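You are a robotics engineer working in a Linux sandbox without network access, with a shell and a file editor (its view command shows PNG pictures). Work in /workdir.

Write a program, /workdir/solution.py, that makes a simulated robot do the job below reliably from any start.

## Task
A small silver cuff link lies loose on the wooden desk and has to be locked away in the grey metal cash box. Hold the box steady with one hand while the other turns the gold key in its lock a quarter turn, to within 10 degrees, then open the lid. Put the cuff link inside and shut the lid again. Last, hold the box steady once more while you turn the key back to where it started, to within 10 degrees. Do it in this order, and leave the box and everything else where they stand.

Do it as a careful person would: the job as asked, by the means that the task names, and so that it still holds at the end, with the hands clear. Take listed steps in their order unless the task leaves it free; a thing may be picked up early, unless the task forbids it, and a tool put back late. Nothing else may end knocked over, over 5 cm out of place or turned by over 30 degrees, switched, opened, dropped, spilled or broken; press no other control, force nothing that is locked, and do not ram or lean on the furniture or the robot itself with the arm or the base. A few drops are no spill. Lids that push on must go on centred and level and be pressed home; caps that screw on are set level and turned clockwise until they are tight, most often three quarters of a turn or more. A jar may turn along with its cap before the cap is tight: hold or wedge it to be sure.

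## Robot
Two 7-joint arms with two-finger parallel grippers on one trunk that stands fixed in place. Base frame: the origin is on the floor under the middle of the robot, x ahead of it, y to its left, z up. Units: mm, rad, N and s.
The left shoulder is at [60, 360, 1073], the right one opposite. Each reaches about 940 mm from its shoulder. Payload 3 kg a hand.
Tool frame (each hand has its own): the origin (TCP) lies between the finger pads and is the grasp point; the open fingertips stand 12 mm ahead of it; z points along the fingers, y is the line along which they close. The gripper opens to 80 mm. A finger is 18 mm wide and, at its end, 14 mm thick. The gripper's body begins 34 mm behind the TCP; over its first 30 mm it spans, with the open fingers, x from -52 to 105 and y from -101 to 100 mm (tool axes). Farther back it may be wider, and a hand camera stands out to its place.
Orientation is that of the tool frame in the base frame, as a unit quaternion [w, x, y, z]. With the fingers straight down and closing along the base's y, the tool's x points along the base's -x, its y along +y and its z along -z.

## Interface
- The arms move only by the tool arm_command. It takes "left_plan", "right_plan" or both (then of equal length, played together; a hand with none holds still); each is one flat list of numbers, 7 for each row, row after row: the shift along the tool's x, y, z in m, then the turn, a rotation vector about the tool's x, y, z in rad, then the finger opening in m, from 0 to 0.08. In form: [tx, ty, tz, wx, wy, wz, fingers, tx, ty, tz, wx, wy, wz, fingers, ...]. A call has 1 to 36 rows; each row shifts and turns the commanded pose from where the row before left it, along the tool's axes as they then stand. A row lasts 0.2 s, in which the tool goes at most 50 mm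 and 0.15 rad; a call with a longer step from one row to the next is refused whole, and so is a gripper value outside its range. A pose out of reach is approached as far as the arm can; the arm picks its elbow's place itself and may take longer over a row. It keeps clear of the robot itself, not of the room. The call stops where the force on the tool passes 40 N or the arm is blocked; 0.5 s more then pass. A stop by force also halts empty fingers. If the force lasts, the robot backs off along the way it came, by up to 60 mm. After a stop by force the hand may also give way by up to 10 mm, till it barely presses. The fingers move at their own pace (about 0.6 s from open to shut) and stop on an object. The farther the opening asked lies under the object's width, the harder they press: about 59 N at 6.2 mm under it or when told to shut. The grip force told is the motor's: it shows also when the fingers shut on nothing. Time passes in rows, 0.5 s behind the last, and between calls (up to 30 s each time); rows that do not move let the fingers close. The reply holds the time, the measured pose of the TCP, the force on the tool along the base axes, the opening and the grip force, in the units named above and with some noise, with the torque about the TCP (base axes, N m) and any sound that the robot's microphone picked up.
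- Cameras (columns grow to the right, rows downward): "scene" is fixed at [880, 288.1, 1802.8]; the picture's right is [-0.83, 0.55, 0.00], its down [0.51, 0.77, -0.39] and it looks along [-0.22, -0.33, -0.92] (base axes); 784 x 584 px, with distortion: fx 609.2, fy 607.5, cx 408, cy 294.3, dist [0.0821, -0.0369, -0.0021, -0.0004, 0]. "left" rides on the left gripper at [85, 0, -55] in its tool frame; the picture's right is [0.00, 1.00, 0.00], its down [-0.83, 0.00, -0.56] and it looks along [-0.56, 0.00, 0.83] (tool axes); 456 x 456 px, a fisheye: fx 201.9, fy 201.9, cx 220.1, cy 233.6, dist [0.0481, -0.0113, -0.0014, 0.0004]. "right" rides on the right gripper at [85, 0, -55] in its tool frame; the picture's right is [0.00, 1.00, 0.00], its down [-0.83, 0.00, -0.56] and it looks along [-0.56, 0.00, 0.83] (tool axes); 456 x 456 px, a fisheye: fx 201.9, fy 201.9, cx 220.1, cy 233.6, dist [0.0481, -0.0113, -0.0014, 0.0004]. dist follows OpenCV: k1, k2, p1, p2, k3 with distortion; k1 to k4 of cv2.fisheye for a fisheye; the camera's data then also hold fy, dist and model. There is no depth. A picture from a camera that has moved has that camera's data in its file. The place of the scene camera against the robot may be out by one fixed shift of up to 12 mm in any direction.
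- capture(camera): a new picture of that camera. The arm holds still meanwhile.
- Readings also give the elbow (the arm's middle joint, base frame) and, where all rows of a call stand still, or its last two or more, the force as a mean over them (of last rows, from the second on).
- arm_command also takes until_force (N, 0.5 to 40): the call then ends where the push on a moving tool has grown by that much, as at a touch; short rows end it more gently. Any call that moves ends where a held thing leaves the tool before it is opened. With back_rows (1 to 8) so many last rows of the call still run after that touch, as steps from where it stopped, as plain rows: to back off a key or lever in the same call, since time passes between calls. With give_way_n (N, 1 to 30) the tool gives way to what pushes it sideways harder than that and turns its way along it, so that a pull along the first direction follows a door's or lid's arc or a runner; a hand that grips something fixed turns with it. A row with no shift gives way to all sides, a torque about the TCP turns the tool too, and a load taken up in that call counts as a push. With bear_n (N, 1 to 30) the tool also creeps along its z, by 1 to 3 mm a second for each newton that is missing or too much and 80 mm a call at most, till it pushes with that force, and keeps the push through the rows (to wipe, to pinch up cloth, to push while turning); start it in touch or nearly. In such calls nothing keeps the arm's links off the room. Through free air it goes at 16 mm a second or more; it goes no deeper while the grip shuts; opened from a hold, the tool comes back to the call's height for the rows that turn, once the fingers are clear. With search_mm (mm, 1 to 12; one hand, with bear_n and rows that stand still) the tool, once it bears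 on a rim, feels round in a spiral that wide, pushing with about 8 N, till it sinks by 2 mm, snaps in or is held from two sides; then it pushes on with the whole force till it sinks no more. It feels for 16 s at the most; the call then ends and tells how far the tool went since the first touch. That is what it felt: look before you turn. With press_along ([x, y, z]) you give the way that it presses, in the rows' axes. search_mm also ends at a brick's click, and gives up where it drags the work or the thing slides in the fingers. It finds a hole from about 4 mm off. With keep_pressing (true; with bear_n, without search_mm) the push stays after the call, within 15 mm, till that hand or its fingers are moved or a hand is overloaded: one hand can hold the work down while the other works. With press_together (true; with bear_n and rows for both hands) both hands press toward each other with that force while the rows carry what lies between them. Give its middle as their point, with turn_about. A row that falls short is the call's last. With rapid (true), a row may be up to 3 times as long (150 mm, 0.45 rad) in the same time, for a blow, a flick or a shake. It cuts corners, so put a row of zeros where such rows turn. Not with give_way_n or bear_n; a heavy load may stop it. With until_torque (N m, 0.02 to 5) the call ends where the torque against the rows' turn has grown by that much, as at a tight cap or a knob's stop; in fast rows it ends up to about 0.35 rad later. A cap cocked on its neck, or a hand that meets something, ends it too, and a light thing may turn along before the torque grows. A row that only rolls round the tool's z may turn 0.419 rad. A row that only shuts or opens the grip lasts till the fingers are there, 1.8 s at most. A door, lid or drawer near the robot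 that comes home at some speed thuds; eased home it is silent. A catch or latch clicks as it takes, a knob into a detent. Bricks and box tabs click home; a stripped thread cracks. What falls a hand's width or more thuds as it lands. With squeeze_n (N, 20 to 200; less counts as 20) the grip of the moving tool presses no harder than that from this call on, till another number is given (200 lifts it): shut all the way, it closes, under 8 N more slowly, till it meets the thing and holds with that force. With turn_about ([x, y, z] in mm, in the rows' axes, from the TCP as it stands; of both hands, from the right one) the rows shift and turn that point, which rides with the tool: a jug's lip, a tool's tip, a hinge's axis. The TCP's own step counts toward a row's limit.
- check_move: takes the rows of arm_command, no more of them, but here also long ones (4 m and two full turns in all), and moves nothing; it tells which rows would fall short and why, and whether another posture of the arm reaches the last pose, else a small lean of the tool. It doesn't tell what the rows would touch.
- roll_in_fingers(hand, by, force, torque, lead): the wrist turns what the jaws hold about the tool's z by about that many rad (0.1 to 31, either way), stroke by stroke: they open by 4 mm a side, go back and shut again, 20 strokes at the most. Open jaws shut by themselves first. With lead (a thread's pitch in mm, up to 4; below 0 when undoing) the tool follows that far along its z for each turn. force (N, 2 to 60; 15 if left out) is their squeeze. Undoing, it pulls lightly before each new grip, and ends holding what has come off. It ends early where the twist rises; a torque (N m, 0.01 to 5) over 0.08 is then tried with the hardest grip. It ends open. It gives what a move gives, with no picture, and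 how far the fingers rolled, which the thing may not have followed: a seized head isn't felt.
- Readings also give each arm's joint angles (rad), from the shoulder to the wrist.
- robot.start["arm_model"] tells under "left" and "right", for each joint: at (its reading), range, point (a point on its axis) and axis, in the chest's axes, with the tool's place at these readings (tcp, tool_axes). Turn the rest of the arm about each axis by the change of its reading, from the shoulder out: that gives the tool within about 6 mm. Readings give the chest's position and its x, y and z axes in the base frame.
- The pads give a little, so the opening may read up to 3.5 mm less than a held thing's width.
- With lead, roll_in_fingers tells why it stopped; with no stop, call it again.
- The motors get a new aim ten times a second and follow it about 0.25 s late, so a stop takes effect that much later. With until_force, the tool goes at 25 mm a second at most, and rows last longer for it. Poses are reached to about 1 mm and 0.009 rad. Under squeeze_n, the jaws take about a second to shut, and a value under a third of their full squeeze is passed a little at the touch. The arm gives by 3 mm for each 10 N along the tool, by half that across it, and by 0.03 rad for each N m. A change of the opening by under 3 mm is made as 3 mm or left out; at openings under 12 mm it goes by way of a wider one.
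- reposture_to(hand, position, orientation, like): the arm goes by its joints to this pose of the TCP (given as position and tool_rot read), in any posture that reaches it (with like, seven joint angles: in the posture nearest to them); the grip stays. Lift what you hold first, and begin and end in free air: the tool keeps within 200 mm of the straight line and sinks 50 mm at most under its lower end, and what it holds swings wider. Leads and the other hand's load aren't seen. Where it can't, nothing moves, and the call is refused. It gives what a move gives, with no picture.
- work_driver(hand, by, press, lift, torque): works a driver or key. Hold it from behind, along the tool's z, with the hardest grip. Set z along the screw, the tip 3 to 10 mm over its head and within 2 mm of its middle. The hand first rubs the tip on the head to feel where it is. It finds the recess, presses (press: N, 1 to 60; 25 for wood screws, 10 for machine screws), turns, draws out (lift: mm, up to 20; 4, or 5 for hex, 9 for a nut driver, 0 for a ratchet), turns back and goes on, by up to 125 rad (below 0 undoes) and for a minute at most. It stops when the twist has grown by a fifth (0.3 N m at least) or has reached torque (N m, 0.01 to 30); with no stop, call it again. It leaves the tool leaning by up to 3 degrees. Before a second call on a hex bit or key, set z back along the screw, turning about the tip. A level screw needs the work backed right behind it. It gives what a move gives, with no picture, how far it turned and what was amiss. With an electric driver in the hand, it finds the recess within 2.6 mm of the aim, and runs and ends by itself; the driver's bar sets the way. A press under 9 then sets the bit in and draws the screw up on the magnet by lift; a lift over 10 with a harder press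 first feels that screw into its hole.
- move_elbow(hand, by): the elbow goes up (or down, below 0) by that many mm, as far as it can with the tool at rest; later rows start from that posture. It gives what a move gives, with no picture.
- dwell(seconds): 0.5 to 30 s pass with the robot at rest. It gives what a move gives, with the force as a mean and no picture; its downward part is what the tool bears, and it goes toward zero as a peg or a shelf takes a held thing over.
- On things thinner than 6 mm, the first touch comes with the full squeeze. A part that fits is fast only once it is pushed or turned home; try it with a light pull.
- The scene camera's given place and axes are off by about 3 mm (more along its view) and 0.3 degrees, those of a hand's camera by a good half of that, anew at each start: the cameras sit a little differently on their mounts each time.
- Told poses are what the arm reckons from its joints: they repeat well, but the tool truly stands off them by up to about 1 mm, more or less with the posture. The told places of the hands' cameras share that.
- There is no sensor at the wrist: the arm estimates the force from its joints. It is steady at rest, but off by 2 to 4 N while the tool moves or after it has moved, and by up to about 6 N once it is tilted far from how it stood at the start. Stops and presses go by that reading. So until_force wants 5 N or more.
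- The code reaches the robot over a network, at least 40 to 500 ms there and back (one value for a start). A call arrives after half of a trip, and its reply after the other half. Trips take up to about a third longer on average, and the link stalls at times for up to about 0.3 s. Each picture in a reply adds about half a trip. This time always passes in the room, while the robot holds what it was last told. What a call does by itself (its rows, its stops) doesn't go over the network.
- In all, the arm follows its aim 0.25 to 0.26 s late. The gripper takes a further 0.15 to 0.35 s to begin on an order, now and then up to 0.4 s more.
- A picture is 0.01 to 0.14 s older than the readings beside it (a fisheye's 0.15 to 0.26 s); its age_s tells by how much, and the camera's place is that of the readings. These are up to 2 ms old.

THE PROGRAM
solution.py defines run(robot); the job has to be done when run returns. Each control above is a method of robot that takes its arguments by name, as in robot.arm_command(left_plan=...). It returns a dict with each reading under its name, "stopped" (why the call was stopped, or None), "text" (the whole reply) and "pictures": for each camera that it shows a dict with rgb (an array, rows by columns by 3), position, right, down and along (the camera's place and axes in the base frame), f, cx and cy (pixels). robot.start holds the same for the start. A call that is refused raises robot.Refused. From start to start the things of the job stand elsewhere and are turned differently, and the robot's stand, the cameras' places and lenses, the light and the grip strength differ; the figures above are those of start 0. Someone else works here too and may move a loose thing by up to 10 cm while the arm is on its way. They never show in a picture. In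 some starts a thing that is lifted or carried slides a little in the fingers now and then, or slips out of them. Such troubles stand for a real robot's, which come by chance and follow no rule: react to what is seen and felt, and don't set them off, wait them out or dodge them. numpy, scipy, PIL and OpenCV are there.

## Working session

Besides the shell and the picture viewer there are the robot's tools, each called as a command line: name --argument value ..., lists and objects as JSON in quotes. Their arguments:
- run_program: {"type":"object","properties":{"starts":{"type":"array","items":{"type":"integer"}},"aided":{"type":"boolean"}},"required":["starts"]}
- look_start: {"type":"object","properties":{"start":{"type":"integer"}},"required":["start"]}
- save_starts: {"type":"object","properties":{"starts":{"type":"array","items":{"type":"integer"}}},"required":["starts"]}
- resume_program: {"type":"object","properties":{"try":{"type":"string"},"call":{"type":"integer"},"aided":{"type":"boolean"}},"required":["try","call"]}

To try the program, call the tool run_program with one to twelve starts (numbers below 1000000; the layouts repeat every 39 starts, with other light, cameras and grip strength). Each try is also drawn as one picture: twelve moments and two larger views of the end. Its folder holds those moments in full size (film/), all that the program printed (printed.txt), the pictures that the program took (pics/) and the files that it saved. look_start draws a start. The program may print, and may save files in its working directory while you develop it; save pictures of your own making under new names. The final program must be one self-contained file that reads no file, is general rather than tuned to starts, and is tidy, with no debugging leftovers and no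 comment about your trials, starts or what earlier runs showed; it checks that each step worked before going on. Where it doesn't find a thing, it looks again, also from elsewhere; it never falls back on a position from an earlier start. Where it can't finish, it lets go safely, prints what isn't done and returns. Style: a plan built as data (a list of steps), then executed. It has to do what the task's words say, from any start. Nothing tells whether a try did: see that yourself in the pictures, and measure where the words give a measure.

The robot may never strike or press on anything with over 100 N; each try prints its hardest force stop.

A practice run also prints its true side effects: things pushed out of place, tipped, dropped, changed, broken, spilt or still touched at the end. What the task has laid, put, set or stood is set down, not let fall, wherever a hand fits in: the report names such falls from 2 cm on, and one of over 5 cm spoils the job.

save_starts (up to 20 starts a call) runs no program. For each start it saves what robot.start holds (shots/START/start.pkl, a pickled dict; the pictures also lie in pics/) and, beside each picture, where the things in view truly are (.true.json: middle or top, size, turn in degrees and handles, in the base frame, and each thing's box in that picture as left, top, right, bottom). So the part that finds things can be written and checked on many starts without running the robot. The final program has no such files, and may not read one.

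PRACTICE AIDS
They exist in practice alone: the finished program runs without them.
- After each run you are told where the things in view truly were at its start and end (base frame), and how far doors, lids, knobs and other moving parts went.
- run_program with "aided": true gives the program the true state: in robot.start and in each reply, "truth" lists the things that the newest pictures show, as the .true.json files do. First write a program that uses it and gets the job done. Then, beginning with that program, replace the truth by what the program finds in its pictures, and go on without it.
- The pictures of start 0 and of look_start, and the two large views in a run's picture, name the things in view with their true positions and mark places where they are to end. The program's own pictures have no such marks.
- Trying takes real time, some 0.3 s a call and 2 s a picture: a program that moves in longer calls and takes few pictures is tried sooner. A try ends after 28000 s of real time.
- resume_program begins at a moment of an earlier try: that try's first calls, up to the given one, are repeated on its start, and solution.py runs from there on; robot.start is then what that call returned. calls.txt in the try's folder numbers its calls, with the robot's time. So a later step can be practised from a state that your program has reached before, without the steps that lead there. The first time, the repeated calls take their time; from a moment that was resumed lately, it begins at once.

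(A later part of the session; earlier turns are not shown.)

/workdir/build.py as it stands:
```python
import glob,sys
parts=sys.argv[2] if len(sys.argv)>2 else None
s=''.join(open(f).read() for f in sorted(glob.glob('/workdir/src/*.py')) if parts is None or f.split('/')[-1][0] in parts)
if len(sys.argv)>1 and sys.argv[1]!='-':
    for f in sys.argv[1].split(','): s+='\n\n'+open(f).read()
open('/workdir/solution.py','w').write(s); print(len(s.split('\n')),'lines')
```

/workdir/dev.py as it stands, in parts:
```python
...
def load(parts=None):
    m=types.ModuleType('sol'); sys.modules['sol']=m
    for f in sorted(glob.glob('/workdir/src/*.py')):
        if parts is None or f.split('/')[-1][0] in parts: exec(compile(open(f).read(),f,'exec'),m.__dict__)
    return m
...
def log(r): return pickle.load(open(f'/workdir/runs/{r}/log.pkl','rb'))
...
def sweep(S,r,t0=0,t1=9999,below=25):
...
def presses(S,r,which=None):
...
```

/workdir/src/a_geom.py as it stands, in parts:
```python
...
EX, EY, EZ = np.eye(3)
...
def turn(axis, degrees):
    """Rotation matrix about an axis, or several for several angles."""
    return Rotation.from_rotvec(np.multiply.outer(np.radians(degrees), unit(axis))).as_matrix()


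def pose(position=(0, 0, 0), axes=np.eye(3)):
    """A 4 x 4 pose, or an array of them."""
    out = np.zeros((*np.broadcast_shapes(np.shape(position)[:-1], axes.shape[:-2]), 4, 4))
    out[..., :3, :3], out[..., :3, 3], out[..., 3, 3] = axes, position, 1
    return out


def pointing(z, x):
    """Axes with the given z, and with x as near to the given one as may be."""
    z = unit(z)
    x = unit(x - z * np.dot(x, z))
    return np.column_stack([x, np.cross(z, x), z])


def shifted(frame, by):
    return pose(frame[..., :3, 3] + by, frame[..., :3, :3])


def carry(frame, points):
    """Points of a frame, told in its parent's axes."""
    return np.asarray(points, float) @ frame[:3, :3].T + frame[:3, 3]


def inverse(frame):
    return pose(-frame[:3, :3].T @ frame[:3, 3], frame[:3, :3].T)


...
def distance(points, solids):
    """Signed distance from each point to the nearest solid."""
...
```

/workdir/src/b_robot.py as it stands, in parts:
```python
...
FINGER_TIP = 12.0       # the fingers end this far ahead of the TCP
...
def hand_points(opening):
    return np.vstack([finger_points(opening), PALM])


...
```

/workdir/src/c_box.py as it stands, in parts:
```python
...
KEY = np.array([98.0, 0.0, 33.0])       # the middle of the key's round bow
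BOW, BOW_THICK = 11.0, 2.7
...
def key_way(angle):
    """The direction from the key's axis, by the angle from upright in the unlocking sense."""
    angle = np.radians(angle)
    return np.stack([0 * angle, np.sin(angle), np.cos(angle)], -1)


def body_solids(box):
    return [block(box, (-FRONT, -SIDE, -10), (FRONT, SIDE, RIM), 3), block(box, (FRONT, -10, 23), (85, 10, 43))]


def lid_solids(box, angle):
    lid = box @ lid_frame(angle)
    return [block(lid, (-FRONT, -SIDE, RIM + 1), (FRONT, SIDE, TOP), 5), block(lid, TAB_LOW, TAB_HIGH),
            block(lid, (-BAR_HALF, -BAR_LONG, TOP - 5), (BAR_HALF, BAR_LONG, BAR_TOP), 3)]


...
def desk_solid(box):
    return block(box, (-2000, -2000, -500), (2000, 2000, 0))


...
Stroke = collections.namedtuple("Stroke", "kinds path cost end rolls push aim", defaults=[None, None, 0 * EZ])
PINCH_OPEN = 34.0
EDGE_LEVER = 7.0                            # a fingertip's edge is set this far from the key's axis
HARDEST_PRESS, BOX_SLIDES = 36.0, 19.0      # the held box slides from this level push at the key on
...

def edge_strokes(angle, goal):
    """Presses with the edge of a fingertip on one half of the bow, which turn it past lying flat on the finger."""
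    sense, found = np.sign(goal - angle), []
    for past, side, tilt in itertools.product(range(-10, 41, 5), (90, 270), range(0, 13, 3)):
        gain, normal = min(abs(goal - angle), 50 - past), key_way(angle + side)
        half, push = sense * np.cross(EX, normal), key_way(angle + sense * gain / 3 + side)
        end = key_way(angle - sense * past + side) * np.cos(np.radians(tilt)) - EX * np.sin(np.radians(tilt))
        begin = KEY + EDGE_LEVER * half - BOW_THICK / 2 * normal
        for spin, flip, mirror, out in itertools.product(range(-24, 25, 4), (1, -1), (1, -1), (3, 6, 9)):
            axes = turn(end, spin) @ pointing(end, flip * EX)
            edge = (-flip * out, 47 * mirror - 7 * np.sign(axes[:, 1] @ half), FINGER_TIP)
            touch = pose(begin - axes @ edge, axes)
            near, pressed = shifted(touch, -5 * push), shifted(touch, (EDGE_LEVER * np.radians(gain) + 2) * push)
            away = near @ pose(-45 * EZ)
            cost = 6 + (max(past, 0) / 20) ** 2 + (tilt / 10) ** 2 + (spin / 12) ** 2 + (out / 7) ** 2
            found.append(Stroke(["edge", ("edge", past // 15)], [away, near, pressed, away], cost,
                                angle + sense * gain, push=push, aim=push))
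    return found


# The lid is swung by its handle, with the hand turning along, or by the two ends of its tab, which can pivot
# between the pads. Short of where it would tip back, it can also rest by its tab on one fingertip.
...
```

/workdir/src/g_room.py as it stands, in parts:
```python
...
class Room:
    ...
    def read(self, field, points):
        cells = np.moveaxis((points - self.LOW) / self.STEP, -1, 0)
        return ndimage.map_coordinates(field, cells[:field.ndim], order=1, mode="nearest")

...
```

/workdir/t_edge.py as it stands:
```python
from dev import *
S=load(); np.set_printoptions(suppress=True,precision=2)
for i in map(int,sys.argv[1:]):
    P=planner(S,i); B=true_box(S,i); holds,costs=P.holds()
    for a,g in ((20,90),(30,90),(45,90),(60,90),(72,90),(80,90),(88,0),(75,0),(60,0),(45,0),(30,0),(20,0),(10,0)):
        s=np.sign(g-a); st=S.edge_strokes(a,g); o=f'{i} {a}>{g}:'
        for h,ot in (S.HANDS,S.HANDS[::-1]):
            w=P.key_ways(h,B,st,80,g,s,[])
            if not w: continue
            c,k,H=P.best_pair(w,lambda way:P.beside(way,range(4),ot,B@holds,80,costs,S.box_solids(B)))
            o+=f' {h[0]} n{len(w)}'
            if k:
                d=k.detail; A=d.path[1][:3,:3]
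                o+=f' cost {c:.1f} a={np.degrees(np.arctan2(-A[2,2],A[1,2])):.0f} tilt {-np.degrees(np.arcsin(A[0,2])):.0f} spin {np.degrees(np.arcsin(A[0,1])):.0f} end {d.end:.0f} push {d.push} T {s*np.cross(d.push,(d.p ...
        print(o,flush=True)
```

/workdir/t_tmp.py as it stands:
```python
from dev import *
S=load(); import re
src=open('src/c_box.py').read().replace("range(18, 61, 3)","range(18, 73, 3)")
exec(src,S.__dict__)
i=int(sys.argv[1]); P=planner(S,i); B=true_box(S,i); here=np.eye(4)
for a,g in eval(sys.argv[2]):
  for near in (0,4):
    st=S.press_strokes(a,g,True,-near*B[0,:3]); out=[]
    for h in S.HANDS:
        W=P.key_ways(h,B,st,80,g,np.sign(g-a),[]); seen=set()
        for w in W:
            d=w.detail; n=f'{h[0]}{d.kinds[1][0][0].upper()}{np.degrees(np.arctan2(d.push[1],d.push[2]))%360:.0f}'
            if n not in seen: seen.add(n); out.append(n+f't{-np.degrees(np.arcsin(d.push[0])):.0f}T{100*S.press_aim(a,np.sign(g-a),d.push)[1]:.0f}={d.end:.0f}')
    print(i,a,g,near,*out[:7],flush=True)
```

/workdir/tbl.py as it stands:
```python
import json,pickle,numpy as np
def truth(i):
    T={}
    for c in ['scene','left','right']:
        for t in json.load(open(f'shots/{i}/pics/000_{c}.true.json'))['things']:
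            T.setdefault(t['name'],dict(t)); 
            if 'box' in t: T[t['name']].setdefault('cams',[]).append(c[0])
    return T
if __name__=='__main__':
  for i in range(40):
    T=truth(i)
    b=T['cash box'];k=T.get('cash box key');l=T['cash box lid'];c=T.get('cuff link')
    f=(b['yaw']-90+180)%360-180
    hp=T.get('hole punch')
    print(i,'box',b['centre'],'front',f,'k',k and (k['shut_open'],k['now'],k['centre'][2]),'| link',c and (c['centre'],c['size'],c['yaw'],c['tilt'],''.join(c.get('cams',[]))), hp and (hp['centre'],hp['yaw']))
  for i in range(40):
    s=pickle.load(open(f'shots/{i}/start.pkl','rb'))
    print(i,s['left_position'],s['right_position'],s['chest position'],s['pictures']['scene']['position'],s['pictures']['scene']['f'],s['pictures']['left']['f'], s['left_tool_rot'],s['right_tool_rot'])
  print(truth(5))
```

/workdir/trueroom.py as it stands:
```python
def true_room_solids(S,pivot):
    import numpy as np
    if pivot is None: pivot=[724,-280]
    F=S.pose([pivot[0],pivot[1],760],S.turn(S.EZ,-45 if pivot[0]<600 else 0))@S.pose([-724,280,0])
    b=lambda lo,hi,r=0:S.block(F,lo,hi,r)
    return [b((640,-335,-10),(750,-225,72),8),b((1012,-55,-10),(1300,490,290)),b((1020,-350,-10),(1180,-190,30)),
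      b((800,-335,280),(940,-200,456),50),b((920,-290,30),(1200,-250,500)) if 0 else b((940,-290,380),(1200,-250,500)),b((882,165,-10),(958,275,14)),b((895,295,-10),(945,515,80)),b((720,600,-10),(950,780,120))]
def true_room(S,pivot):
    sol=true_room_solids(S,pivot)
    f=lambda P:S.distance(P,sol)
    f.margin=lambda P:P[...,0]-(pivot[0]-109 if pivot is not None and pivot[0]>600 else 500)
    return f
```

```bash
cd /workdir; cat >> dev.py <<'E'
def tips(S,r,which):
    "per call of a press: force, key angle, the lower fingertip's edges in the bow's axes, the hand's least gap"
    from scipy.spatial.transform import Rotation as Ro
    T=[e for e in log(r)['trace'] if 'left_position' in e]; groups=[]; box=None; key=None; here=np.eye(4)
    tool=lambda e,h:S.pose(e[h+'_position'],Ro.from_quat(np.roll(e[h+'_tool_rot'],-1)).as_matrix())
    for n,e in enumerate(T):
        tt={t['name']:t for t in e.get('truth',[])}
        if 'cash box' in tt: b=tt['cash box']; box=S.pose([*b['centre'][:2],760],S.turn(S.EZ,b['yaw']-90))
        key=tt.get('cash box key',{}).get('now',key); e['B']=box; e['key']=key
        if 'press' in e['who'] or 'pinch' in e['who']:
            if not groups or groups[-1][-1]!=n-1: groups.append([])
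            groups[-1].append(n)
    for k in which:
        E=[T[n] for n in groups[k]]; kh=E[-1]['hand']; E=[e for e in E if e['hand']==kh]; z=np.array(E[1][kh+'_contact_force']); print(r,k)
        for e in E[1:-1]:
            if 'bear' in e['who']: continue
            M=S.inverse(e['B'])@tool(e,kh); m=min((1,-1),key=lambda m:np.linalg.norm(S.carry(M,(0,47*m,12))-S.KEY)); pad,back=(S.carry(M,(0,y*m,12))-S.KEY for y in(40,54)); w=S.key_way(e['key']); nn=S.key_way(e['key']+90)
            pts=S.hand_points(80); d=S.distance(S.carry(M,pts),S.body_solids(here)+S.lid_solids(here,0)+[S.desk_solid(here)])
            print('  F',((z-np.array(e[kh+'_contact_force']))@e['B'][:3,:3]).round().astype(int),'k',e['key'],'pad',np.array([pad[0],pad@w,pad@nn]).round(1),'back',np.array([back@w,back@nn]).round(1),'gap %.0f'%d.min(),pts[d.argmin()].round().astype(int),(e.get('stopped') or '')[:12])
E
python3 - <<'E'
from dev import *
S=load(); np.set_printoptions(suppress=True,precision=1)
tips(S,'039_start157040',[1]); print(log('039_start157040')['trace'][129]['stopped']); presses(S,'039_start44'); presses(S,'039_start234473')
E
```

```text
039_start157040 1
  F [0 0 0] k 28.1 pad [  5.4  14.1 -18.6] back [ 7.2 -6.6] gap 6 [ -9 -45  12] 
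  F [ 0  2 -1] k 28.1 pad [  5.2  13.1 -16.2] back [ 6.2 -4.2] gap 6 [ -9 -40  12] 
  F [-1  4 -5] k 28.1 pad [  5.2  12.9 -15.5] back [ 5.9 -3.5] gap 6 [ -9 -40  12] 
  F [-3  6 -7] k 28.1 pad [  5.1  12.6 -15.1] back [ 5.6 -3.1] gap 6 [ -9 -40  12] 
  F [-2  9 -9] k 28.1 pad [  5.   12.2 -14.8] back [ 5.1 -2.9] gap 6 [ -9 -40  12] 
  F [-1 11 -9] k 28.2 pad [  5.   12.1 -14.5] back [ 5.  -2.6] gap 6 [ -9 -40  12] 
  F [ -3  12 -12] k 29.6 pad [  4.8  11.5 -14. ] back [ 4.7 -2. ] gap 6 [ -9 -40  12] 
  F [ -4  12 -13] k 42.8 pad [  4.9   8.7 -14.1] back [ 4.8 -0.8] gap 6 [ -9 -40  12] 
  F [ -3  14 -15] k 43.3 pad [  4.9   8.6 -13.5] back [ 4.8 -0.2] gap 7 [ -9 -40  12] 
  F [ -3  16 -16] k 47.8 pad [  4.9   7.5 -13.3] back [4.6 0.3] gap 7 [ -9 -40  12] 
  F [ -3  17 -18] k 51.1 pad [  4.8   6.7 -12.8] back [4.6 0.9] gap 8 [ -9 -40  12] 
  F [ -3  19 -19] k 51.3 pad [  4.7   6.7 -12.4] back [4.6 1.2] gap 8 [ -9 -40  12] 
  F [ -4  21 -21] k 51.5 pad [  4.8   6.5 -11.9] back [4.3 1.7] gap 7 [  20 -101  -44] 
  F [ -6  22 -23] k 51.8 pad [  4.8   6.3 -11.5] back [4.2 2.2] gap 6 [  20 -101  -44] 
  F [ -5  24 -24] k 53.5 pad [  4.7   6.2 -11.2] back [4.4 2.5] gap 6 [  20 -101  -44] 
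  F [ -4  27 -24] k 55.2 pad [  4.7   6.  -11.3] back [4.5 2.5] gap 5 [  20 -101  -44] 
  F [ 0  0 -1] k 80.2 pad [ 4.6  9.5 -7. ] back [14.1  6. ] gap 2 [  20 -101  -44] stopped in r
  F [1 0 0] k 80.2 pad [ 5.8  8.1 -9.7] back [12.7  3.4] gap 5 [  20 -101  -44] 
stopped in row 1 (left hand): the force on the tool passed its limit at 54 N (the readings are from after the stop); the commanded pose is now the measured one
0 p [-5, 30, -20] hold [2, -10, -29] at [ 1. 81.] slip 0,0,0.0 key 0>54
1 p [2, -4, -39] hold [-3, 2, -29] at [ 0. 81.] slip 0,0,0.0 key 54>88
2 p [-2, 13, -34] hold [-4, -2, -28] at [ 0. 61.] slip 0,0,0.0 key 88>56
3 p [-5, 22, -28] hold [0, -6, -30] at [-0. 61.] slip -1,-0,1.0 key 56>37
4 p [-1, 25, -14] hold [-1, -11, -30] at [ 2. 63.] slip 2,3,3.0 key 37>34
0 p [-3, 30, -22] hold [2, -11, -31] at [-4. 81.] slip 0,0,1.0 key 0>46
1 p [3, 8, -13] hold [-6, -8, -30] at [-3. 82.] slip -1,-0,-0.0 key 46>47
2 p [2, 10, -16] hold [-6, -8, -30] at [-3. 81.] slip 0,-1,1.0 key 47>47
3 p [1, 19, -34] hold [-5, -8, -30] at [-3. 81.] slip -1,-0,-0.0 key 47>90
4 p [-3, 12, -34] hold [-2, -3, -30] at [-4. 62.] slip -1,-0,1.0 key 90>58
5 p [-5, 23, -30] hold [0, -7, -29] at [-2. 62.] slip 0,0,-0.0 key 58>42
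6 p [1, 27, -15] hold [-1, -9, -29] at [-2. 62.] slip 3,2,3.0 key 42>40
```

```bash
cd /workdir; python3 - <<'E'
p='src/c_box.py'; s=open(p).read()
a=s.index('def edge_strokes'); b=s.index('# The lid is swung by its handle')
s=s[:a]+'''def edge_strokes(angle, goal):
    """Presses with the edge of a fingertip on one half of the bow, which turn it past lying flat on the finger."""
    sense, found = np.sign(goal - angle), []
    for past, side, tilt in itertools.product(range(-12, 41, 4), (90, 270), range(0, 13, 3)):
        gain, push = min(abs(goal - angle), 50 - past), key_way(angle + side)
        half = sense * np.cross(EX, push)
        end = key_way(angle - sense * past + side) * np.cos(np.radians(tilt)) - EX * np.sin(np.radians(tilt))
        begin = KEY + EDGE_LEVER * half - BOW_THICK / 2 * push
        for spin, flip, mirror, out in itertools.product(range(-24, 25, 4), (1, -1), (1, -1), (3, 6, 9)):
            axes = turn(end, spin) @ pointing(end, flip * EX)
            edge = (-flip * out, 47 * mirror - 7 * np.sign(axes[:, 1] @ half), FINGER_TIP)
            touch = pose(begin - axes @ edge, axes)
            near, pressed = shifted(touch, -5 * push), shifted(touch, EDGE_LEVER * np.radians(gain) * push)
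            away = near @ pose(-45 * EZ)
            cost = 6 + max(past, 0) / 6 + (7 * axes[:, 0] @ push) ** 2 + (spin / 12) ** 2 + (out / 7) ** 2
            found.append(Stroke(["edge", ("edge", past // 12)], [away, near, pressed, away], cost,
                                angle + sense * gain, push=push, aim=push))
    return found


'''+s[b:]
s=s.replace("EDGE_LEVER = 7.0 ","EDGE_LEVER = 8.0 ")
open(p,'w').write(s)
E
sed -i 's/for a,g in ((20,90).*/for a,g in ((30,90),(46,90),(72,90),(55,0),(45,0),(35,0),(20,0),(10,0)):/' t_edge.py; timeout 500 python3 t_edge.py 5; python3 build.py log.py
```

```text
5 30>90: r n250 cost 12.5 a=38 tilt 6 spin 4 end 88 push [ 0.    0.87 -0.5 ] T 15 108 hold [ 0. 40.]
5 46>90: r n248 cost 13.0 a=46 tilt 3 spin -8 end 90 push [ 0.    0.69 -0.72] T 109 16 hold [ 0. 80.]
5 72>90: r n250 cost 16.8 a=52 tilt 3 spin 12 end 90 push [ 0.    0.31 -0.95] T 16 102 hold [-25.  60.]
5 55>0: r n23 cost 12.6 a=43 tilt 9 spin 0 end 0 push [ 0.    0.57 -0.82] T -77 15 hold [ 0. 40.]
5 45>0: r n39 cost 12.4 a=45 tilt 9 spin 0 end 0 push [ 0.    0.71 -0.71] T -79 15 hold [ 0. 40.]
5 35>0: r n34 cost 13.0 a=39 tilt 12 spin 4 end 0 push [ 0.    0.82 -0.57] T -78 15 hold [ 0. 20.]
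5 20>0: r n44 cost 14.6 a=36 tilt 12 spin 4 end 0 push [ 0.    0.94 -0.34] T -75 15 hold [ 0. 20.]
5 10>0: r n39 cost 16.1 a=38 tilt 12 spin 4 end 0 push [ 0.    0.98 -0.17] T -68 15 hold [ 0. 20.]
1849 lines
```

run_program --starts '[44,234473]' --aided true

```text
start 44: the program ran to its end; ended at 1141 s after 723 calls; force stops 0; side effects: none; picture: runs/040_start44/film.png
truly, at the start (base frame, mm): cash box middle [741.0, 14.0, 787.0], turned 65.0 degrees; cash box key middle [829.0, -27.0, 793.0], turned to 0.0 degrees (shut 0.0, open 90.0); cash box lid middle [743.0, 13.0, 837.0], turned to -0.0 degrees (shut 0.0, open 105.0); cuff link middle [659.0, 454.0, 768.0], turned 103.0 degrees; hole punch lever middle [685.0, -280.0, 818.0], turned to -0.0 degrees (shut 0.0, open 16.0); hole punch middle [695.0, -280.0, 779.0], turned -90.0 degrees
truly, at the end (base frame, mm): cash box middle [742.0, 11.0, 787.0], turned 66.0 degrees; cash box key middle [832.0, -28.0, 793.0], turned to 6.6 degrees (shut 0.0, open 90.0); cash box lid middle [744.0, 10.0, 837.0], turned to -0.0 degrees (shut 0.0, open 105.0); cuff link middle [731.0, -19.0, 773.0], turned 72.0 degrees; hole punch lever middle [685.0, -280.0, 818.0], turned to -0.0 degrees (shut 0.0, open 16.0)
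truly, parts that move: cash box key turns from 0 (shut) to 90 (open) degrees: 0 at the start, 0 to 90 on the way, 6.6 at the end; cash box lid turns from 0 (shut) to 105 (open) degrees: -0 at the start, -0 to 105 on the way, -0 at the end; hole punch lever turns from 0 (shut) to 16 (open) degrees: -0 at the start, -0 to -0 on the way, -0 at the end; adding machine plus key slides from 0 (shut) to 4 (open) mm: -0 at the start, -0 to -0 on the way, -0 at the end; adding machine minus key slides from 0 (shut) to 4 (open) mm: -0 at the start, -0 to -0 on the way, -0 at the end; adding machine times key slides from 0 (shut) to 4 (open) mm: -0 at the start, -0 to -0 on the way, -0 at the end; adding machine three key slides from 0 (shut) to 4 (open) mm: -0 at the start, -0 to -0 on the way, -0 at the end; adding machine clear key slides from 0 (shut) to 4 (open) mm: -0 at the start, -0 to -0 on the way, -0 at the end
L5 64@-3,-6 13|L5 11@304,-97 9|L3 59@-2,1 2|kNone/0 s0.33|k0/0|h|rE125=26|k34/35|h|Trying to turn the key a quarter turn: it found no way there; nothing moved
k33/35|h|rE143=44|k65/69|rB206=95|k87/90|[449s]|rH105 l|w8|lid105/105.0|top94|L1 45@5,2|w17|in1|w8|lid0/-0.0|[581s]|k85/90|h|rE133=53|k89/83|Trying to turn the key back: it found no way there; nothing moved
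k86/83 s0.50|h|rE143=62|k53/55|rE123=42|k35/35|rG125=0|k31/31|rG121=0|k30/31|rG120=0|k4/7|[1141s]|The cuff link is locked away.

start 234473: the program ran to its end; ended at 1364 s after 685 calls; force stops 0; side effects: none; picture: runs/040_start234473/film.png
truly, at the start (base frame, mm): cash box middle [741.0, 14.0, 787.0], turned 65.0 degrees; cash box key middle [829.0, -27.0, 793.0], turned to 0.0 degrees (shut 0.0, open 90.0); cash box lid middle [743.0, 13.0, 837.0], turned to -0.0 degrees (shut 0.0, open 105.0); cuff link middle [659.0, 454.0, 768.0], turned 103.0 degrees; hole punch lever middle [685.0, -280.0, 818.0], turned to -0.0 degrees (shut 0.0, open 16.0); hole punch middle [695.0, -280.0, 779.0], turned -90.0 degrees
truly, at the end (base frame, mm): cash box middle [732.0, 11.0, 787.0], turned 64.0 degrees; cash box key middle [820.0, -31.0, 793.0], turned to 0.0 degrees (shut 0.0, open 90.0); cash box lid middle [734.0, 10.0, 837.0], turned to -0.0 degrees (shut 0.0, open 105.0); cuff link middle [721.0, -18.0, 773.0], turned 63.0 degrees; hole punch lever middle [685.0, -280.0, 818.0], turned to -0.0 degrees (shut 0.0, open 16.0)
truly, parts that move: cash box key turns from 0 (shut) to 90 (open) degrees: 0 at the start, 0 to 90 on the way, 0 at the end; cash box lid turns from 0 (shut) to 105 (open) degrees: -0 at the start, -0 to 105 on the way, -0 at the end; hole punch lever turns from 0 (shut) to 16 (open) degrees: -0 at the start, -0 to -0 on the way, -0 at the end; adding machine plus key slides from 0 (shut) to 4 (open) mm: -0 at the start, -0 to -0 on the way, -0 at the end; adding machine minus key slides from 0 (shut) to 4 (open) mm: -0 at the start, -0 to -0 on the way, -0 at the end; adding machine times key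 slides from 0 (shut) to 4 (open) mm: -0 at the start, -0 to -0 on the way, -0 at the end; adding machine three key slides from 0 (shut) to 4 (open) mm: -0 at the start, -0 to -0 on the way, -0 at the end; adding machine clear key slides from 0 (shut) to 4 (open) mm: -0 at the start, -0 to -0 on the way, -0 at the end
L5 60@-4,-4 10|L5 10@248,-86 9|L3 54@-2,0 3|kNone/0 s0.28|k0/0|h|rE129=30|k45/46|rG135=90|k90/90 s0.50|[362s]|rH105 l|w8|lid105/105.0(3,3,0)|top94|L1|Trying to put the cuff link in the box: the cuff link has gone from its place
L3 55@-1,1 2|top94|L1 36@6,1|w17|in1|w8|lid0/-0.0(-0,3,-1)|[549s]|k88/90 s0.49|h|rE145=65|k61/59 s0.49|rE126=46|k38/41|rG128=0|k31/32|rG121=0|k31/31|rG121=0|k29/30|rG119=0|k29/30|rG119=0|k27/29|rG117=1|k11/12|rP257=-4|k0/0|[1364s]|The cuff link is locked away.
```

```bash
cd /workdir; rm -rf src_bak7; cp -r src src_bak7; python3 - <<'E'
from dev import *
S=load(); np.set_printoptions(suppress=True,precision=1)
presses(S,'040_start44'); presses(S,'040_start234473')
tips(S,'040_start44',[-3,-2,-1]); tips(S,'040_start234473',[-5,-2])
E
```

```text
0 p [-4, 23, -16] hold [1, -9, -29] at [ 1. 61.] slip 0,0,0.0 key 0>35
1 p [-1, 22, -18] hold [-2, -8, -28] at [-3. 79.] slip 0,0,0.0 key 35>69
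2 p [2, -7, -41] hold [-4, 2, -26] at [-1. 79.] slip 0,0,-1.0 key 69>90
3 p [-7, 19, -29] hold [0, -5, -29] at [ 0. 40.] slip 0,0,-0.0 key 90>83
4 p [-2, 15, -34] hold [1, -5, -32] at [ 1. 59.] slip 0,0,-0.0 key 83>55
5 p [-5, 27, -27] hold [0, -7, -32] at [ 1. 59.] slip 0,-1,-0.0 key 55>35
6 p [4, 14, -11] hold [0, -10, -31] at [ 0. 59.] slip 0,0,-0.0 key 35>31
7 p [0, 17, -7] hold [2, -9, -32] at [-0. 59.] slip 0,0,-0.0 key 31>31
8 p [2, 19, -11] hold [0, -10, -31] at [-0. 58.] slip 0,0,-0.0 key 31>7
0 p [-1, 31, -23] hold [1, -11, -30] at [-1. 82.] slip 0,0,0.0 key 0>46
1 p [2, 22, -18] hold [0, -9, -31] at [-1. 81.] slip 0,-1,0.0 key 46>90
2 p [-2, 12, -35] hold [1, -5, -31] at [-2. 62.] slip 0,0,-0.0 key 90>59
3 p [-3, 25, -29] hold [1, -8, -30] at [-2. 62.] slip 0,0,-0.0 key 59>41
4 p [4, 19, -13] hold [1, -9, -32] at [-2. 61.] slip -1,-0,-0.0 key 41>32
5 p [-1, 10, -2] hold [0, -10, -31] at [-2. 62.] slip 0,0,-0.0 key 32>31
6 p [0, 10, -2] hold [2, -12, -33] at [-2. 61.] slip 0,-1,-0.0 key 31>30
7 p [-1, 6, 4] hold [3, -12, -33] at [-3. 62.] slip 0,0,-0.0 key 30>30
8 p [-2, 11, -3] hold [1, -11, -33] at [-3. 61.] slip -1,-0,1.0 key 30>29
9 p [2, 20, -6] hold [0, -11, -32] at [-1. 62.] slip 1,0,-0.0 key 29>12
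10 p [3, -25, -17] hold [0, 10, -31] at [-4. 62.] slip -4,-4,-3.0 key 12>0
040_start44 -3
  F [0 0 0] k 35.3 pad [ 2.1 -8.1 -2.4] back [-22.   -2.5] gap 5 [  32 -104  -85] 
  F [-1  2 -2] k 35.3 pad [ 2.8 -8.  -2. ] back [-22.   -2.2] gap 5 [  32 -104  -85] 
  F [ 2  9 -5] k 35.3 pad [ 4.2 -7.7 -1.4] back [-21.7  -1.8] gap 6 [  32 -104  -85] 
  F [ 3 12 -8] k 35.2 pad [ 4.4 -7.8 -1.4] back [-21.8  -1.8] gap 6 [  32 -104  -85] 
  F [  3  17 -11] k 35.2 pad [ 4.5 -7.8 -1.2] back [-21.8  -1.7] gap 6 [  32 -104  -85] 
  F [2 9 2] k 30.9 pad [  0.  -13.    8.8] back [-26.9   7.4] gap -3 [ -20 -101  -44] 
  F [0 1 1] k 30.9 pad [ -0.7 -14.8   3.5] back [-28.7   2.2] gap -3 [ -20 -101  -44] 
040_start44 -2
  F [0 0 0] k 30.9 pad [ 4.3 -8.2 -3.2] back [-21.9  -6.2] gap 5 [ 32 -74 -85] 
  F [-1  3 -1] k 30.9 pad [ 5.2 -8.6 -1.3] back [-22.2  -4.4] gap 6 [ 17 -27 -34] 
  F [-1  6 -2] k 30.9 pad [ 7.5 -9.  -0.7] back [-22.6  -3.9] gap 7 [ 17 -27 -34] 
  F [-2  8 -4] k 30.8 pad [ 8.5 -8.8 -0.9] back [-22.5  -4.1] gap 7 [ 92 -18 -45] 
  F [-1 12 -6] k 30.8 pad [11.4 -9.3 -0.1] back [-22.9  -3.4] gap 6 [ 92 -18 -45] 
  F [-2 16 -7] k 30.8 pad [12.8 -9.5  0.2] back [-23.1  -3.1] gap 6 [ 92 -18 -45] 
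  F [-1  0  0] k 30.7 pad [  8.6 -11.7  -2.8] back [-25.4  -5.9] gap 6 [ 92 -18 -45] 
040_start44 -1
  F [0 0 0] k 30.6 pad [ 1.7 -7.8 -2.9] back [-21.6  -4.9] gap 4 [  32 -104  -85] 
  F [ 1  4 -3] k 30.3 pad [ 3.2 -6.8 -2.2] back [-20.6  -4.3] gap 5 [  32 -104  -85] 
  F [ 3  9 -4] k 30.2 pad [ 4.  -6.7 -2.1] back [-20.5  -4.3] gap 5 [  32 -104  -85] 
  F [ 3 12 -7] k 30.2 pad [ 4.3 -6.7 -1.8] back [-20.5  -4.1] gap 5 [  32 -104  -85] 
  F [  4  18 -10] k 30.2 pad [ 4.3 -6.7 -1.8] back [-20.4  -4.1] gap 5 [  32 -104  -85] 
  F [  1  20 -12] k 30.1 pad [ 4.2 -6.7 -1.8] back [-20.4  -4.2] gap 5 [  32 -104  -85] 
  F [-1 11  5] k 6.7 pad [ -0.4 -15.8   4.1] back [-27.5  -3.6] gap 0 [-17 -94 -34] 
  F [ 0  0 -1] k 6.6 pad [ -0.8 -15.4   0.7] back [-27.2  -6.7] gap -0 [ -20 -101  -44] 
040_start234473 -5
  F [0 0 0] k 31.3 pad [ 3.9 -7.7 -1.5] back [-21.4  -4.4] gap 5 [ 17 -27 -34] 
  F [ 0  2 -1] k 31.2 pad [ 5.1 -7.4 -0.8] back [-21.1  -3.7] gap 6 [ 17 -27 -34] 
  F [ 0  6 -2] k 31.2 pad [ 6.5 -8.8 -0.1] back [-22.4  -3.1] gap 6 [ 17 -27 -34] 
  F [-1  9 -2] k 31.1 pad [ 8.1 -9.4  0. ] back [-23.   -3.1] gap 6 [ 92 -18 -45] 
  F [0 5 2] k 29.8 pad [  4.9 -12.3   7.1] back [-25.9   3.8] gap -0 [ 92 -18 -45] 
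  F [1 0 5] k 29.9 pad [  4.5 -11.6   5.3] back [-25.3   2.1] gap 1 [ 92 -18 -45] 
040_start234473 -2
  F [0 0 0] k 28.9 pad [ 7.2 -9.  -1.9] back [-22.   -7.1] gap 1 [  32 -104  -85] 
  F [ 0  3 -1] k 28.6 pad [ 8.7 -8.9 -1.1] back [-21.9  -6.4] gap 3 [  32 -104  -85] 
  F [ 4 10 -3] k 28.6 pad [ 8.6 -8.8 -1. ] back [-21.8  -6.4] gap 3 [  32 -104  -85] 
  F [ 4 13 -6] k 28.5 pad [ 8.7 -8.8 -0.9] back [-21.7  -6.4] gap 2 [  32 -104  -85] 
  F [ 2 18 -8] k 28.5 pad [ 8.8 -8.7 -1.2] back [-21.6  -6.7] gap 2 [  32 -104  -85] 
  F [ 1 20 -9] k 23.6 pad [ 8.8 -8.2 -1.3] back [-20.5  -8. ] gap 2 [  32 -104  -85] 
  F [-2  8  0] k 12.3 pad [  5.2 -14.8   4.1] back [-25.6  -4.7] gap -1 [ 92 -18 -45] 
  F [2 0 1] k 12.3 pad [  5.9 -13.9   3. ] back [-24.9  -5.7] gap -0 [ 32 -74 -85] 
```

```bash
cd /workdir; sed -e "s/^S=load();/import dev\n_open=open\ndev.open=lambda f,*a: __import__('io').StringIO(_open(f).read().replace('gaps > 2.5','gaps > 0.3')) if str(f).endswith('e_plan.py') else _open(f,*a)\nS=load();/" t_edge.py > t_tmp.py; timeout 500 python3 t_tmp.py 10
```

```text
10 30>90: r n117 cost 14.8 a=34 tilt 6 spin -8 end 84 push [ 0.    0.87 -0.5 ] T 109 16 hold [ 0. 60.]
10 46>90: r n103 cost 15.2 a=58 tilt -0 spin -8 end 90 push [ 0.    0.69 -0.72] T 107 16 hold [-25.  80.]
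10 72>90: r n107 cost 18.0 a=56 tilt 0 spin -12 end 90 push [ 0.    0.31 -0.95] T 105 16 hold [-25.  80.]
10 55>0:
10 45>0:
10 35>0:
10 20>0: r n2 cost 19.2 a=40 tilt 6 spin -0 end 0 push [ 0.    0.94 -0.34] T -74 15 hold [ 0. 20.]
10 10>0: r n1 cost 21.4 a=42 tilt 6 spin 0 end 0 push [ 0.    0.98 -0.17] T -65 14 hold [ 0. 40.]
```

run_program --starts '[10]' --aided true

```text
start 10: the program ran to its end; ended at 800 s after 395 calls; force stops 3, the hardest at 108 N; side effects: cash box lid is still touched; desk lamp is still touched; picture: runs/041_start10/film.png
truly, at the start (base frame, mm): cash box middle [713.0, 4.0, 786.0], turned 83.0 degrees; cash box key middle [810.0, -8.0, 793.0], turned to 0.0 degrees (shut 0.0, open 90.0); cash box lid middle [715.0, 4.0, 836.0], turned to -0.0 degrees (shut 0.0, open 105.0); cuff link middle [572.0, 300.0, 768.0], turned 164.0 degrees; hole punch lever middle [635.0, -280.0, 818.0], turned to -0.0 degrees (shut 0.0, open 16.0); invoice card middle [710.0, 345.0, 760.0], turned -86.0 degrees; gift receipt card middle [710.0, 200.0, 760.0], turned -93.0 degrees
truly, at the end (base frame, mm): cash box middle [702.0, 17.0, 787.0], turned 82.0 degrees; cash box key middle [798.0, 3.0, 793.0], turned to 37.8 degrees (shut 0.0, open 90.0); cash box lid middle [704.0, 17.0, 836.0], turned to -0.0 degrees (shut 0.0, open 105.0); cuff link middle [741.0, 5.0, 772.0], turned 151.0 degrees; hole punch lever middle [635.0, -280.0, 818.0], turned to -0.0 degrees (shut 0.0, open 16.0); hole punch middle [645.0, -280.0, 779.0], turned -90.0 degrees; gift receipt card middle [712.0, 206.0, 760.0], turned -96.0 degrees; desk lamp middle [941.0, -284.0, 997.0], turned -88.0 degrees; ink pad middle [870.0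, 220.0, 767.0], turned -90.0 degrees; donated stamp middle [870.0, 320.0, 800.0], turned -90.0 degrees; invoice card middle [710.0, 345.0, 760.0], turned -86.0 degrees
truly, parts that move: cash box key turns from 0 (shut) to 90 (open) degrees: 0 at the start, 0 to 88.6 on the way, 37.8 at the end; cash box lid turns from 0 (shut) to 105 (open) degrees: -0 at the start, -0 to 105 on the way, -0 at the end; hole punch lever turns from 0 (shut) to 16 (open) degrees: -0 at the start, -0 to -0 on the way, -0 at the end; top drawer slides from 0 (shut) to 315 (open) mm: 0 at the start, 0 to 0 on the way, 0 at the end; blocks drawer slides from 0 (shut) to 150 (open) mm: 0 at the start, 0 to 0 on the way, 0 at the end; slides drawer slides from 0 (shut) to 150 (open) mm: -0 at the start, -0 to -0 on the way, -0 at the end; stamps drawer slides from 0 (shut) to 150 (open) mm: 0 at the start, 0 to 0 on the way, 0 at the end; old cards drawer slides from 0 (shut) to 150 (open) mm: 0 at the start, 0 to 0 on the way, 0 at the end
L5 23@455,-630 20|L5 19@464,-621 10|L3 10@576,-610 7|L3 26@-1,0|kNone/0 s0.37|k0/0|h|rE123=24|k39/40|Trying to turn the key a quarter turn: it found no way there; nothing moved
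k41/40|h|rG131=83|k85/89|[427s]|rH105 l|w8|lid105/105.0(5,3,1)|top94|L1 22@-2,-1|w16|in1|w8|lid0/-0.0|[558s]|k86/89|h|rE125=45|k47/38|Trying to turn the key back: no arm reaches the key
Trying to turn the key back: no arm reaches the key
Trying to turn the key back: no arm reaches the key
Trying to turn the key back: no arm reaches the key
Trying to clear the hands: the right arm was stopped on its way: stopped (right hand): the force on the tool passed its limit at 108 N (the readings are from after the stop); the commanded pose is now the measured one
Trying to clear the hands: the right arm was stopped on its way: stopped (right hand): the force on the tool passed its limit at 56 N (the readings are from after the stop); the commanded pose is now the measured one
[800s]|Not done: turn the key back; clear the hands
```

View /workdir/runs/041_start10/film.png

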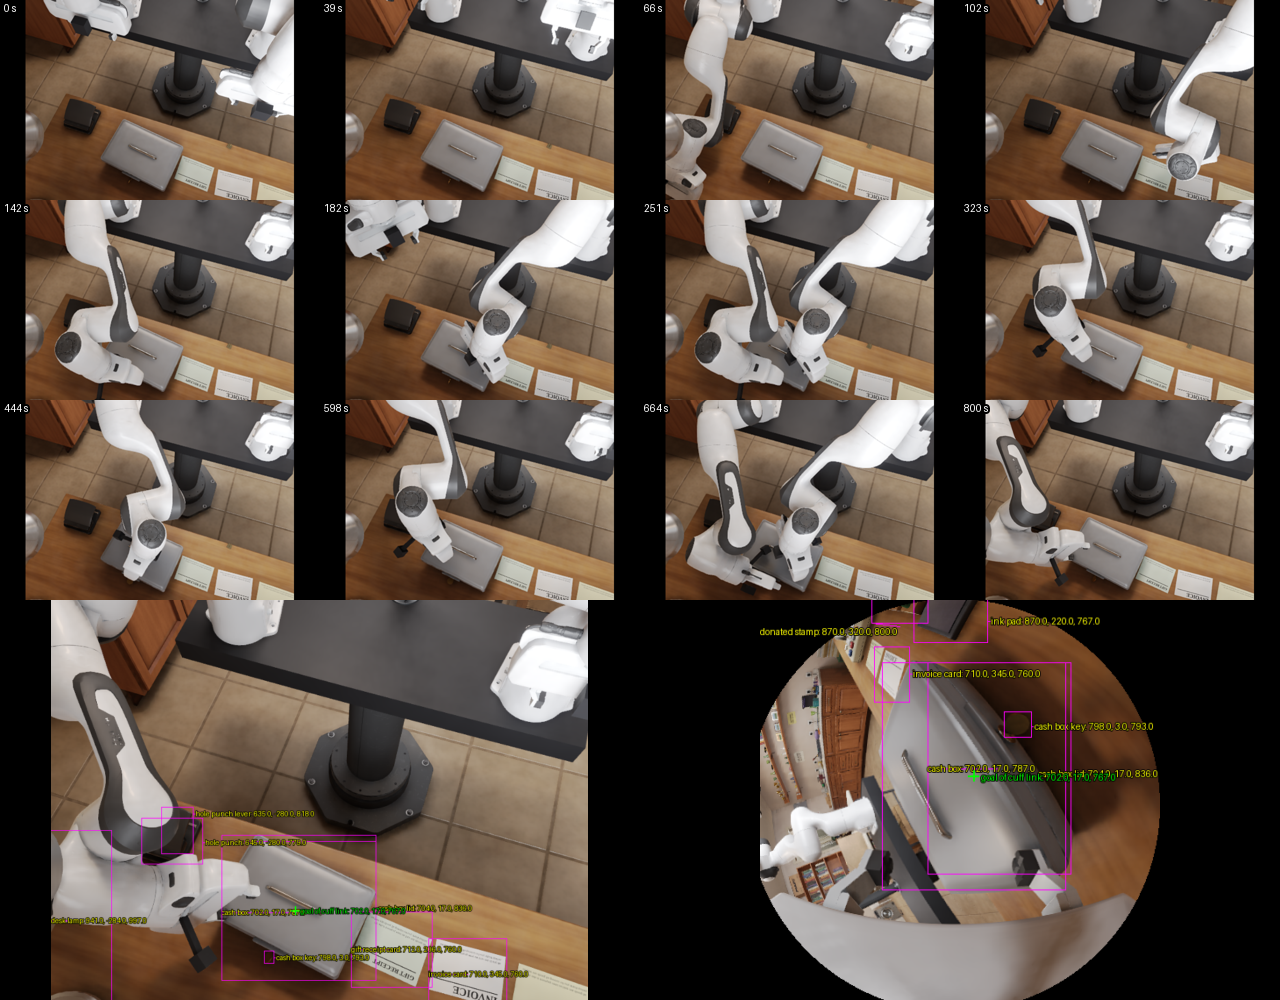

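```bash
cd /workdir; python3 - <<'E'
from dev import *
S=load(); np.set_printoptions(suppress=True,precision=2,linewidth=200)
T=log('041_start10')['trace']
for n,e in list(enumerate(T,1))[-34:]:
    if 'left_position' not in e: continue
    h=e['hand']; q=np.array(e[h+'_joint angles'])
    print(n,round(e['t']),h[0],'<'.join(e['who'][:3]),np.round(e[h+'_position']).astype(int),q,'' if e['like'] is None else 'like %s'%np.round(e['like'],2) if np.abs(q-e['like']).max()>.1 else '=',np.round(e[h+'_contact_force']).astype(int),'STOP' if e.get('stopped') else '')
sweep(S,'041_start10',600,900,30)
E
```

```text
361 661 r move<nudge<press [822   2 831] [ 0.16  1.32  0.35  0.78  0.7   0.93 -0.11]  [  0 -24  28] 
362 662 r move<nudge<press [823   2 830] [ 0.16  1.32  0.35  0.78  0.7   0.93 -0.1 ]  [-1 -1  3] STOP
363 663 r move<nudge<press [823   0 831] [ 0.15  1.32  0.35  0.78  0.7   0.93 -0.12]  [-2  0  1] 
364 664 l move<nudge<bear [718  25 857] [ 0.38  0.75  0.09  1.59  0.09  0.58 -0.54]  [-3  2 14] 
365 665 l move<nudge<bear [718  25 857] [ 0.38  0.75  0.09  1.6   0.09  0.57 -0.54]  [ 0  1 16] 
366 666 l move<nudge<bear [718  25 857] [ 0.38  0.75  0.09  1.6   0.09  0.57 -0.54]  [ 0  0 18] 
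367 668 r move<go<press [822 -43 867] [ 0.05  1.19  0.38  0.94  0.73  0.99 -0.16]  [-2  1  0] 
368 672 r reposture<travel<approach [794 -52 889] [-0.06  1.03  0.48  1.21  0.71  0.9  -0.53] = [-2  1 -1] 
369 673 r reposture<travel<approach [787 -61 876] [-0.16  1.04  0.61  1.3   0.56  0.8  -1.04] = [-1  1  2] 
370 675 r reposture<travel<approach [780 -63 877] [-0.25  1.06  0.74  1.39  0.42  0.7  -1.57] = [-2  0  0] 
371 677 r reposture<travel<approach [ 766 -223  921] [-0.81  1.03  1.07  1.77 -0.07  0.51 -2.53] = [0 1 0] 
372 680 r reposture<travel<approach [ 856 -212  816] [-0.48  1.37  0.93  1.16 -0.13  0.67 -2.61] = [-2  0  0] 
373 682 r reposture<travel<approach [818 -64 858] [-0.28  1.35  0.99  1.08 -0.23  0.83 -3.58] = [-2 -1  0] 
374 683 r rest<shot<picture [817 -64 857] [-0.29  1.35  0.99  1.09 -0.23  0.83 -3.58]  [-1 -1  1] 
376 684 r reposture<travel<approach [817 -64 857] [-0.29  1.35  0.99  1.09 -0.23  0.83 -3.58] = [-1 -1  0] 
377 685 r rest<shot<picture [817 -64 857] [-0.29  1.35  0.99  1.09 -0.23  0.83 -3.58]  [-1  0  0] 
379 688 l rest<a_key<turn_key [718  25 857] [ 0.38  0.75  0.09  1.6   0.09  0.57 -0.54]  [ 0  0 18] 
380 709 l move<nudge<bear [718  25 857] [ 0.38  0.75  0.09  1.6   0.09  0.57 -0.54]  [ 4 -2 10] 
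381 710 l move<nudge<bear [718  25 857] [ 0.38  0.75  0.09  1.6   0.09  0.58 -0.54]  [ 3 -1  7] 
382 711 l move<nudge<bear [718  25 857] [ 0.38  0.75  0.09  1.6   0.09  0.58 -0.54]  [-1  1  9] 
383 712 l move<nudge<bear [718  25 857] [ 0.38  0.75  0.09  1.6   0.09  0.58 -0.54]  [0 1 7] 
384 713 l move<nudge<release [717  25 870] [ 0.38  0.72  0.09  1.61  0.09  0.6  -0.53]  [0 0 2] 
385 715 l move<release<back_off [710  36 917] [ 0.35  0.62  0.11  1.63  0.1   0.7  -0.55]  [2 0 2] 
386 718 r move<retreat<back_off [816 -92 883] [-0.36  1.29  1.01  1.16 -0.22  0.85 -3.58]  [-1  0 -1] 
387 743 r move<retreat<back_off [ 816 -121  914] [-0.44  1.24  1.04  1.22 -0.21  0.89 -3.58]  [-2 -1  0] 
388 767 r move<retreat<back_off [ 828 -140  946] [-0.44  1.22  1.05  1.14 -0.2   0.98 -3.58]  [-3 -1 -1] 
389 790 r move<retreat<back_off [ 842 -159  979] [-0.41  1.21  1.06  1.02 -0.19  1.09 -3.58]  [-1  0 -1] 
390 792 l reposture<travel<park [ 596  202 1096] [ 0.29 -0.04 -0.01  2.07  0.03  1.01 -0.21] = [0 0 1] 
391 794 l reposture<travel<park [ 400  330 1150] [ 0.14 -0.7  -0.04  2.51 -0.03  1.33  0.12] = [ 1 -1  0] 
392 796 r reposture<travel<park [762 -64 882] [-0.36  1.32  1.07  1.14 -0.24  1.11 -3.42] like [-0.29  1.51  1.14  1.28 -0.34  1.19 -3.2 ] [ 2 -1  3] STOP
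393 798 r move<retreat<back_off [772 -92 908] [-0.38  1.3   1.09  1.1  -0.22  1.19 -3.43]  [-2  0 -2] 
394 800 r reposture<travel<park [746 -66 890] [-0.36  1.31  1.08  1.14 -0.22  1.2  -3.39] = [0 1 4] STOP
335 630 r ['travel', 'turn_key'] gap 13 ball8 13 at [ 708. -252. 1062.] off 0.01 [-0.5  0.7  0.8  1.7  1.   0.6 -0.4] [-2.  1.  1.]
336 631 r ['travel', 'turn_key'] gap 10 ball6 10 at [ 700. -208. 1124.] off 0.01 [-0.3  0.9  0.7  1.5  0.9  0.6 -0.3] [-1. -1.  1.]
337 633 r ['travel', 'turn_key'] gap 10 ball6 10 at [ 721. -180. 1105.] off 0.01 [-0.1  1.1  0.6  1.2  0.8  0.6 -0.2] [-3. -2.  1.]
338 634 r ['travel', 'turn_key'] gap 11 ball11 11 at [ 781. -261. 1036.] off 0.00 [ 0.1  1.2  0.4  0.9  0.7  1.  -0.2] [-1. -2.  0.]
343 640 r ['go', 'turn_key'] gap 17 ball11 17 at [ 823. -246. 1008.] off 0.00 [ 0.1  1.3  0.4  0.8  0.7  1.  -0.1] [-2. -1.  2.]
367 668 r ['go', 'turn_key'] gap 16 ball11 16 at [ 823. -247. 1008.] off 0.00 [ 0.   1.2  0.4  0.9  0.7  1.  -0.2] [-2.  1. -0.]
368 672 r ['travel', 'look'] gap 12 ball11 12 at [ 797. -255. 1031.] off 0.00 [-0.1  1.   0.5  1.2  0.7  0.9 -0.5] [-2.  1. -1.]
369 673 r ['travel', 'look'] gap 12 ball11 12 at [ 797. -255. 1031.] off 0.01 [-0.2  1.   0.6  1.3  0.6  0.8 -1. ] [-1.  1.  2.]
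370 675 r ['travel', 'look'] gap 18 ball11 18 at [ 785. -259. 1026.] off 0.01 [-0.3  1.1  0.7  1.4  0.4  0.7 -1.6] [-2.  0.  0.]
371 677 r ['travel', 'look'] gap 10 ball11 10 at [ 751. -328. 1047.] off 0.02 [-0.8  1.   1.1  1.8 -0.1  0.5 -2.5] [-0.  1.  0.]
372 680 r ['travel', 'look'] gap 18 ball10 18 at [ 767. -376. 1029.] off 0.02 [-0.5  1.4  0.9  1.2 -0.1  0.7 -2.6] [-2. -0. -0.]
373 682 r ['travel', 'look'] gap 5 ball11 5 at [ 812. -240. 1032.] off 0.02 [-0.3  1.4  1.   1.1 -0.2  0.8 -3.6] [-2. -1. -0.]
386 718 r ['retreat', 'attempt'] gap -15 ball11 -15 at [ 811. -268. 1058.] off 0.00 [-0.4  1.3  1.   1.2 -0.2  0.9 -3.6] [-1. -0. -1.]
387 743 r ['retreat', 'attempt'] gap -23 ball10 -23 at [ 810. -278. 1068.] off 0.00 [-0.4  1.2  1.   1.2 -0.2  0.9 -3.6] [-2. -1. -0.]
388 767 r ['retreat', 'attempt'] gap -36 ball11 -36 at [ 822. -315. 1121.] off 0.00 [-0.4  1.2  1.1  1.1 -0.2  1.  -3.6] [-3. -1. -1.]
389 790 r ['retreat', 'attempt'] gap -41 ball11 -41 at [ 826. -320. 1129.] off 0.00 [-0.4  1.2  1.1  1.  -0.2  1.1 -3.6] [-1. -0. -1.]
392 796 r ['travel', 'clear_hands'] gap -39 ball7 -39 at [ 750. -315. 1112.] off 0.22 [-0.4  1.3  1.1  1.1 -0.2  1.1 -3.4] [ 2. -1.  3.]
393 798 r ['retreat', 'attempt'] gap -23 ball10 -23 at [ 824. -246. 1058.] off 0.00 [-0.4  1.3  1.1  1.1 -0.2  1.2 -3.4] [-2.  0. -2.]
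394 800 r ['travel', 'clear_hands'] gap -26 ball11 -26 at [ 824. -241. 1062.] off 0.09 [-0.4  1.3  1.1  1.1 -0.2  1.2 -3.4] [0. 1. 4.]
```

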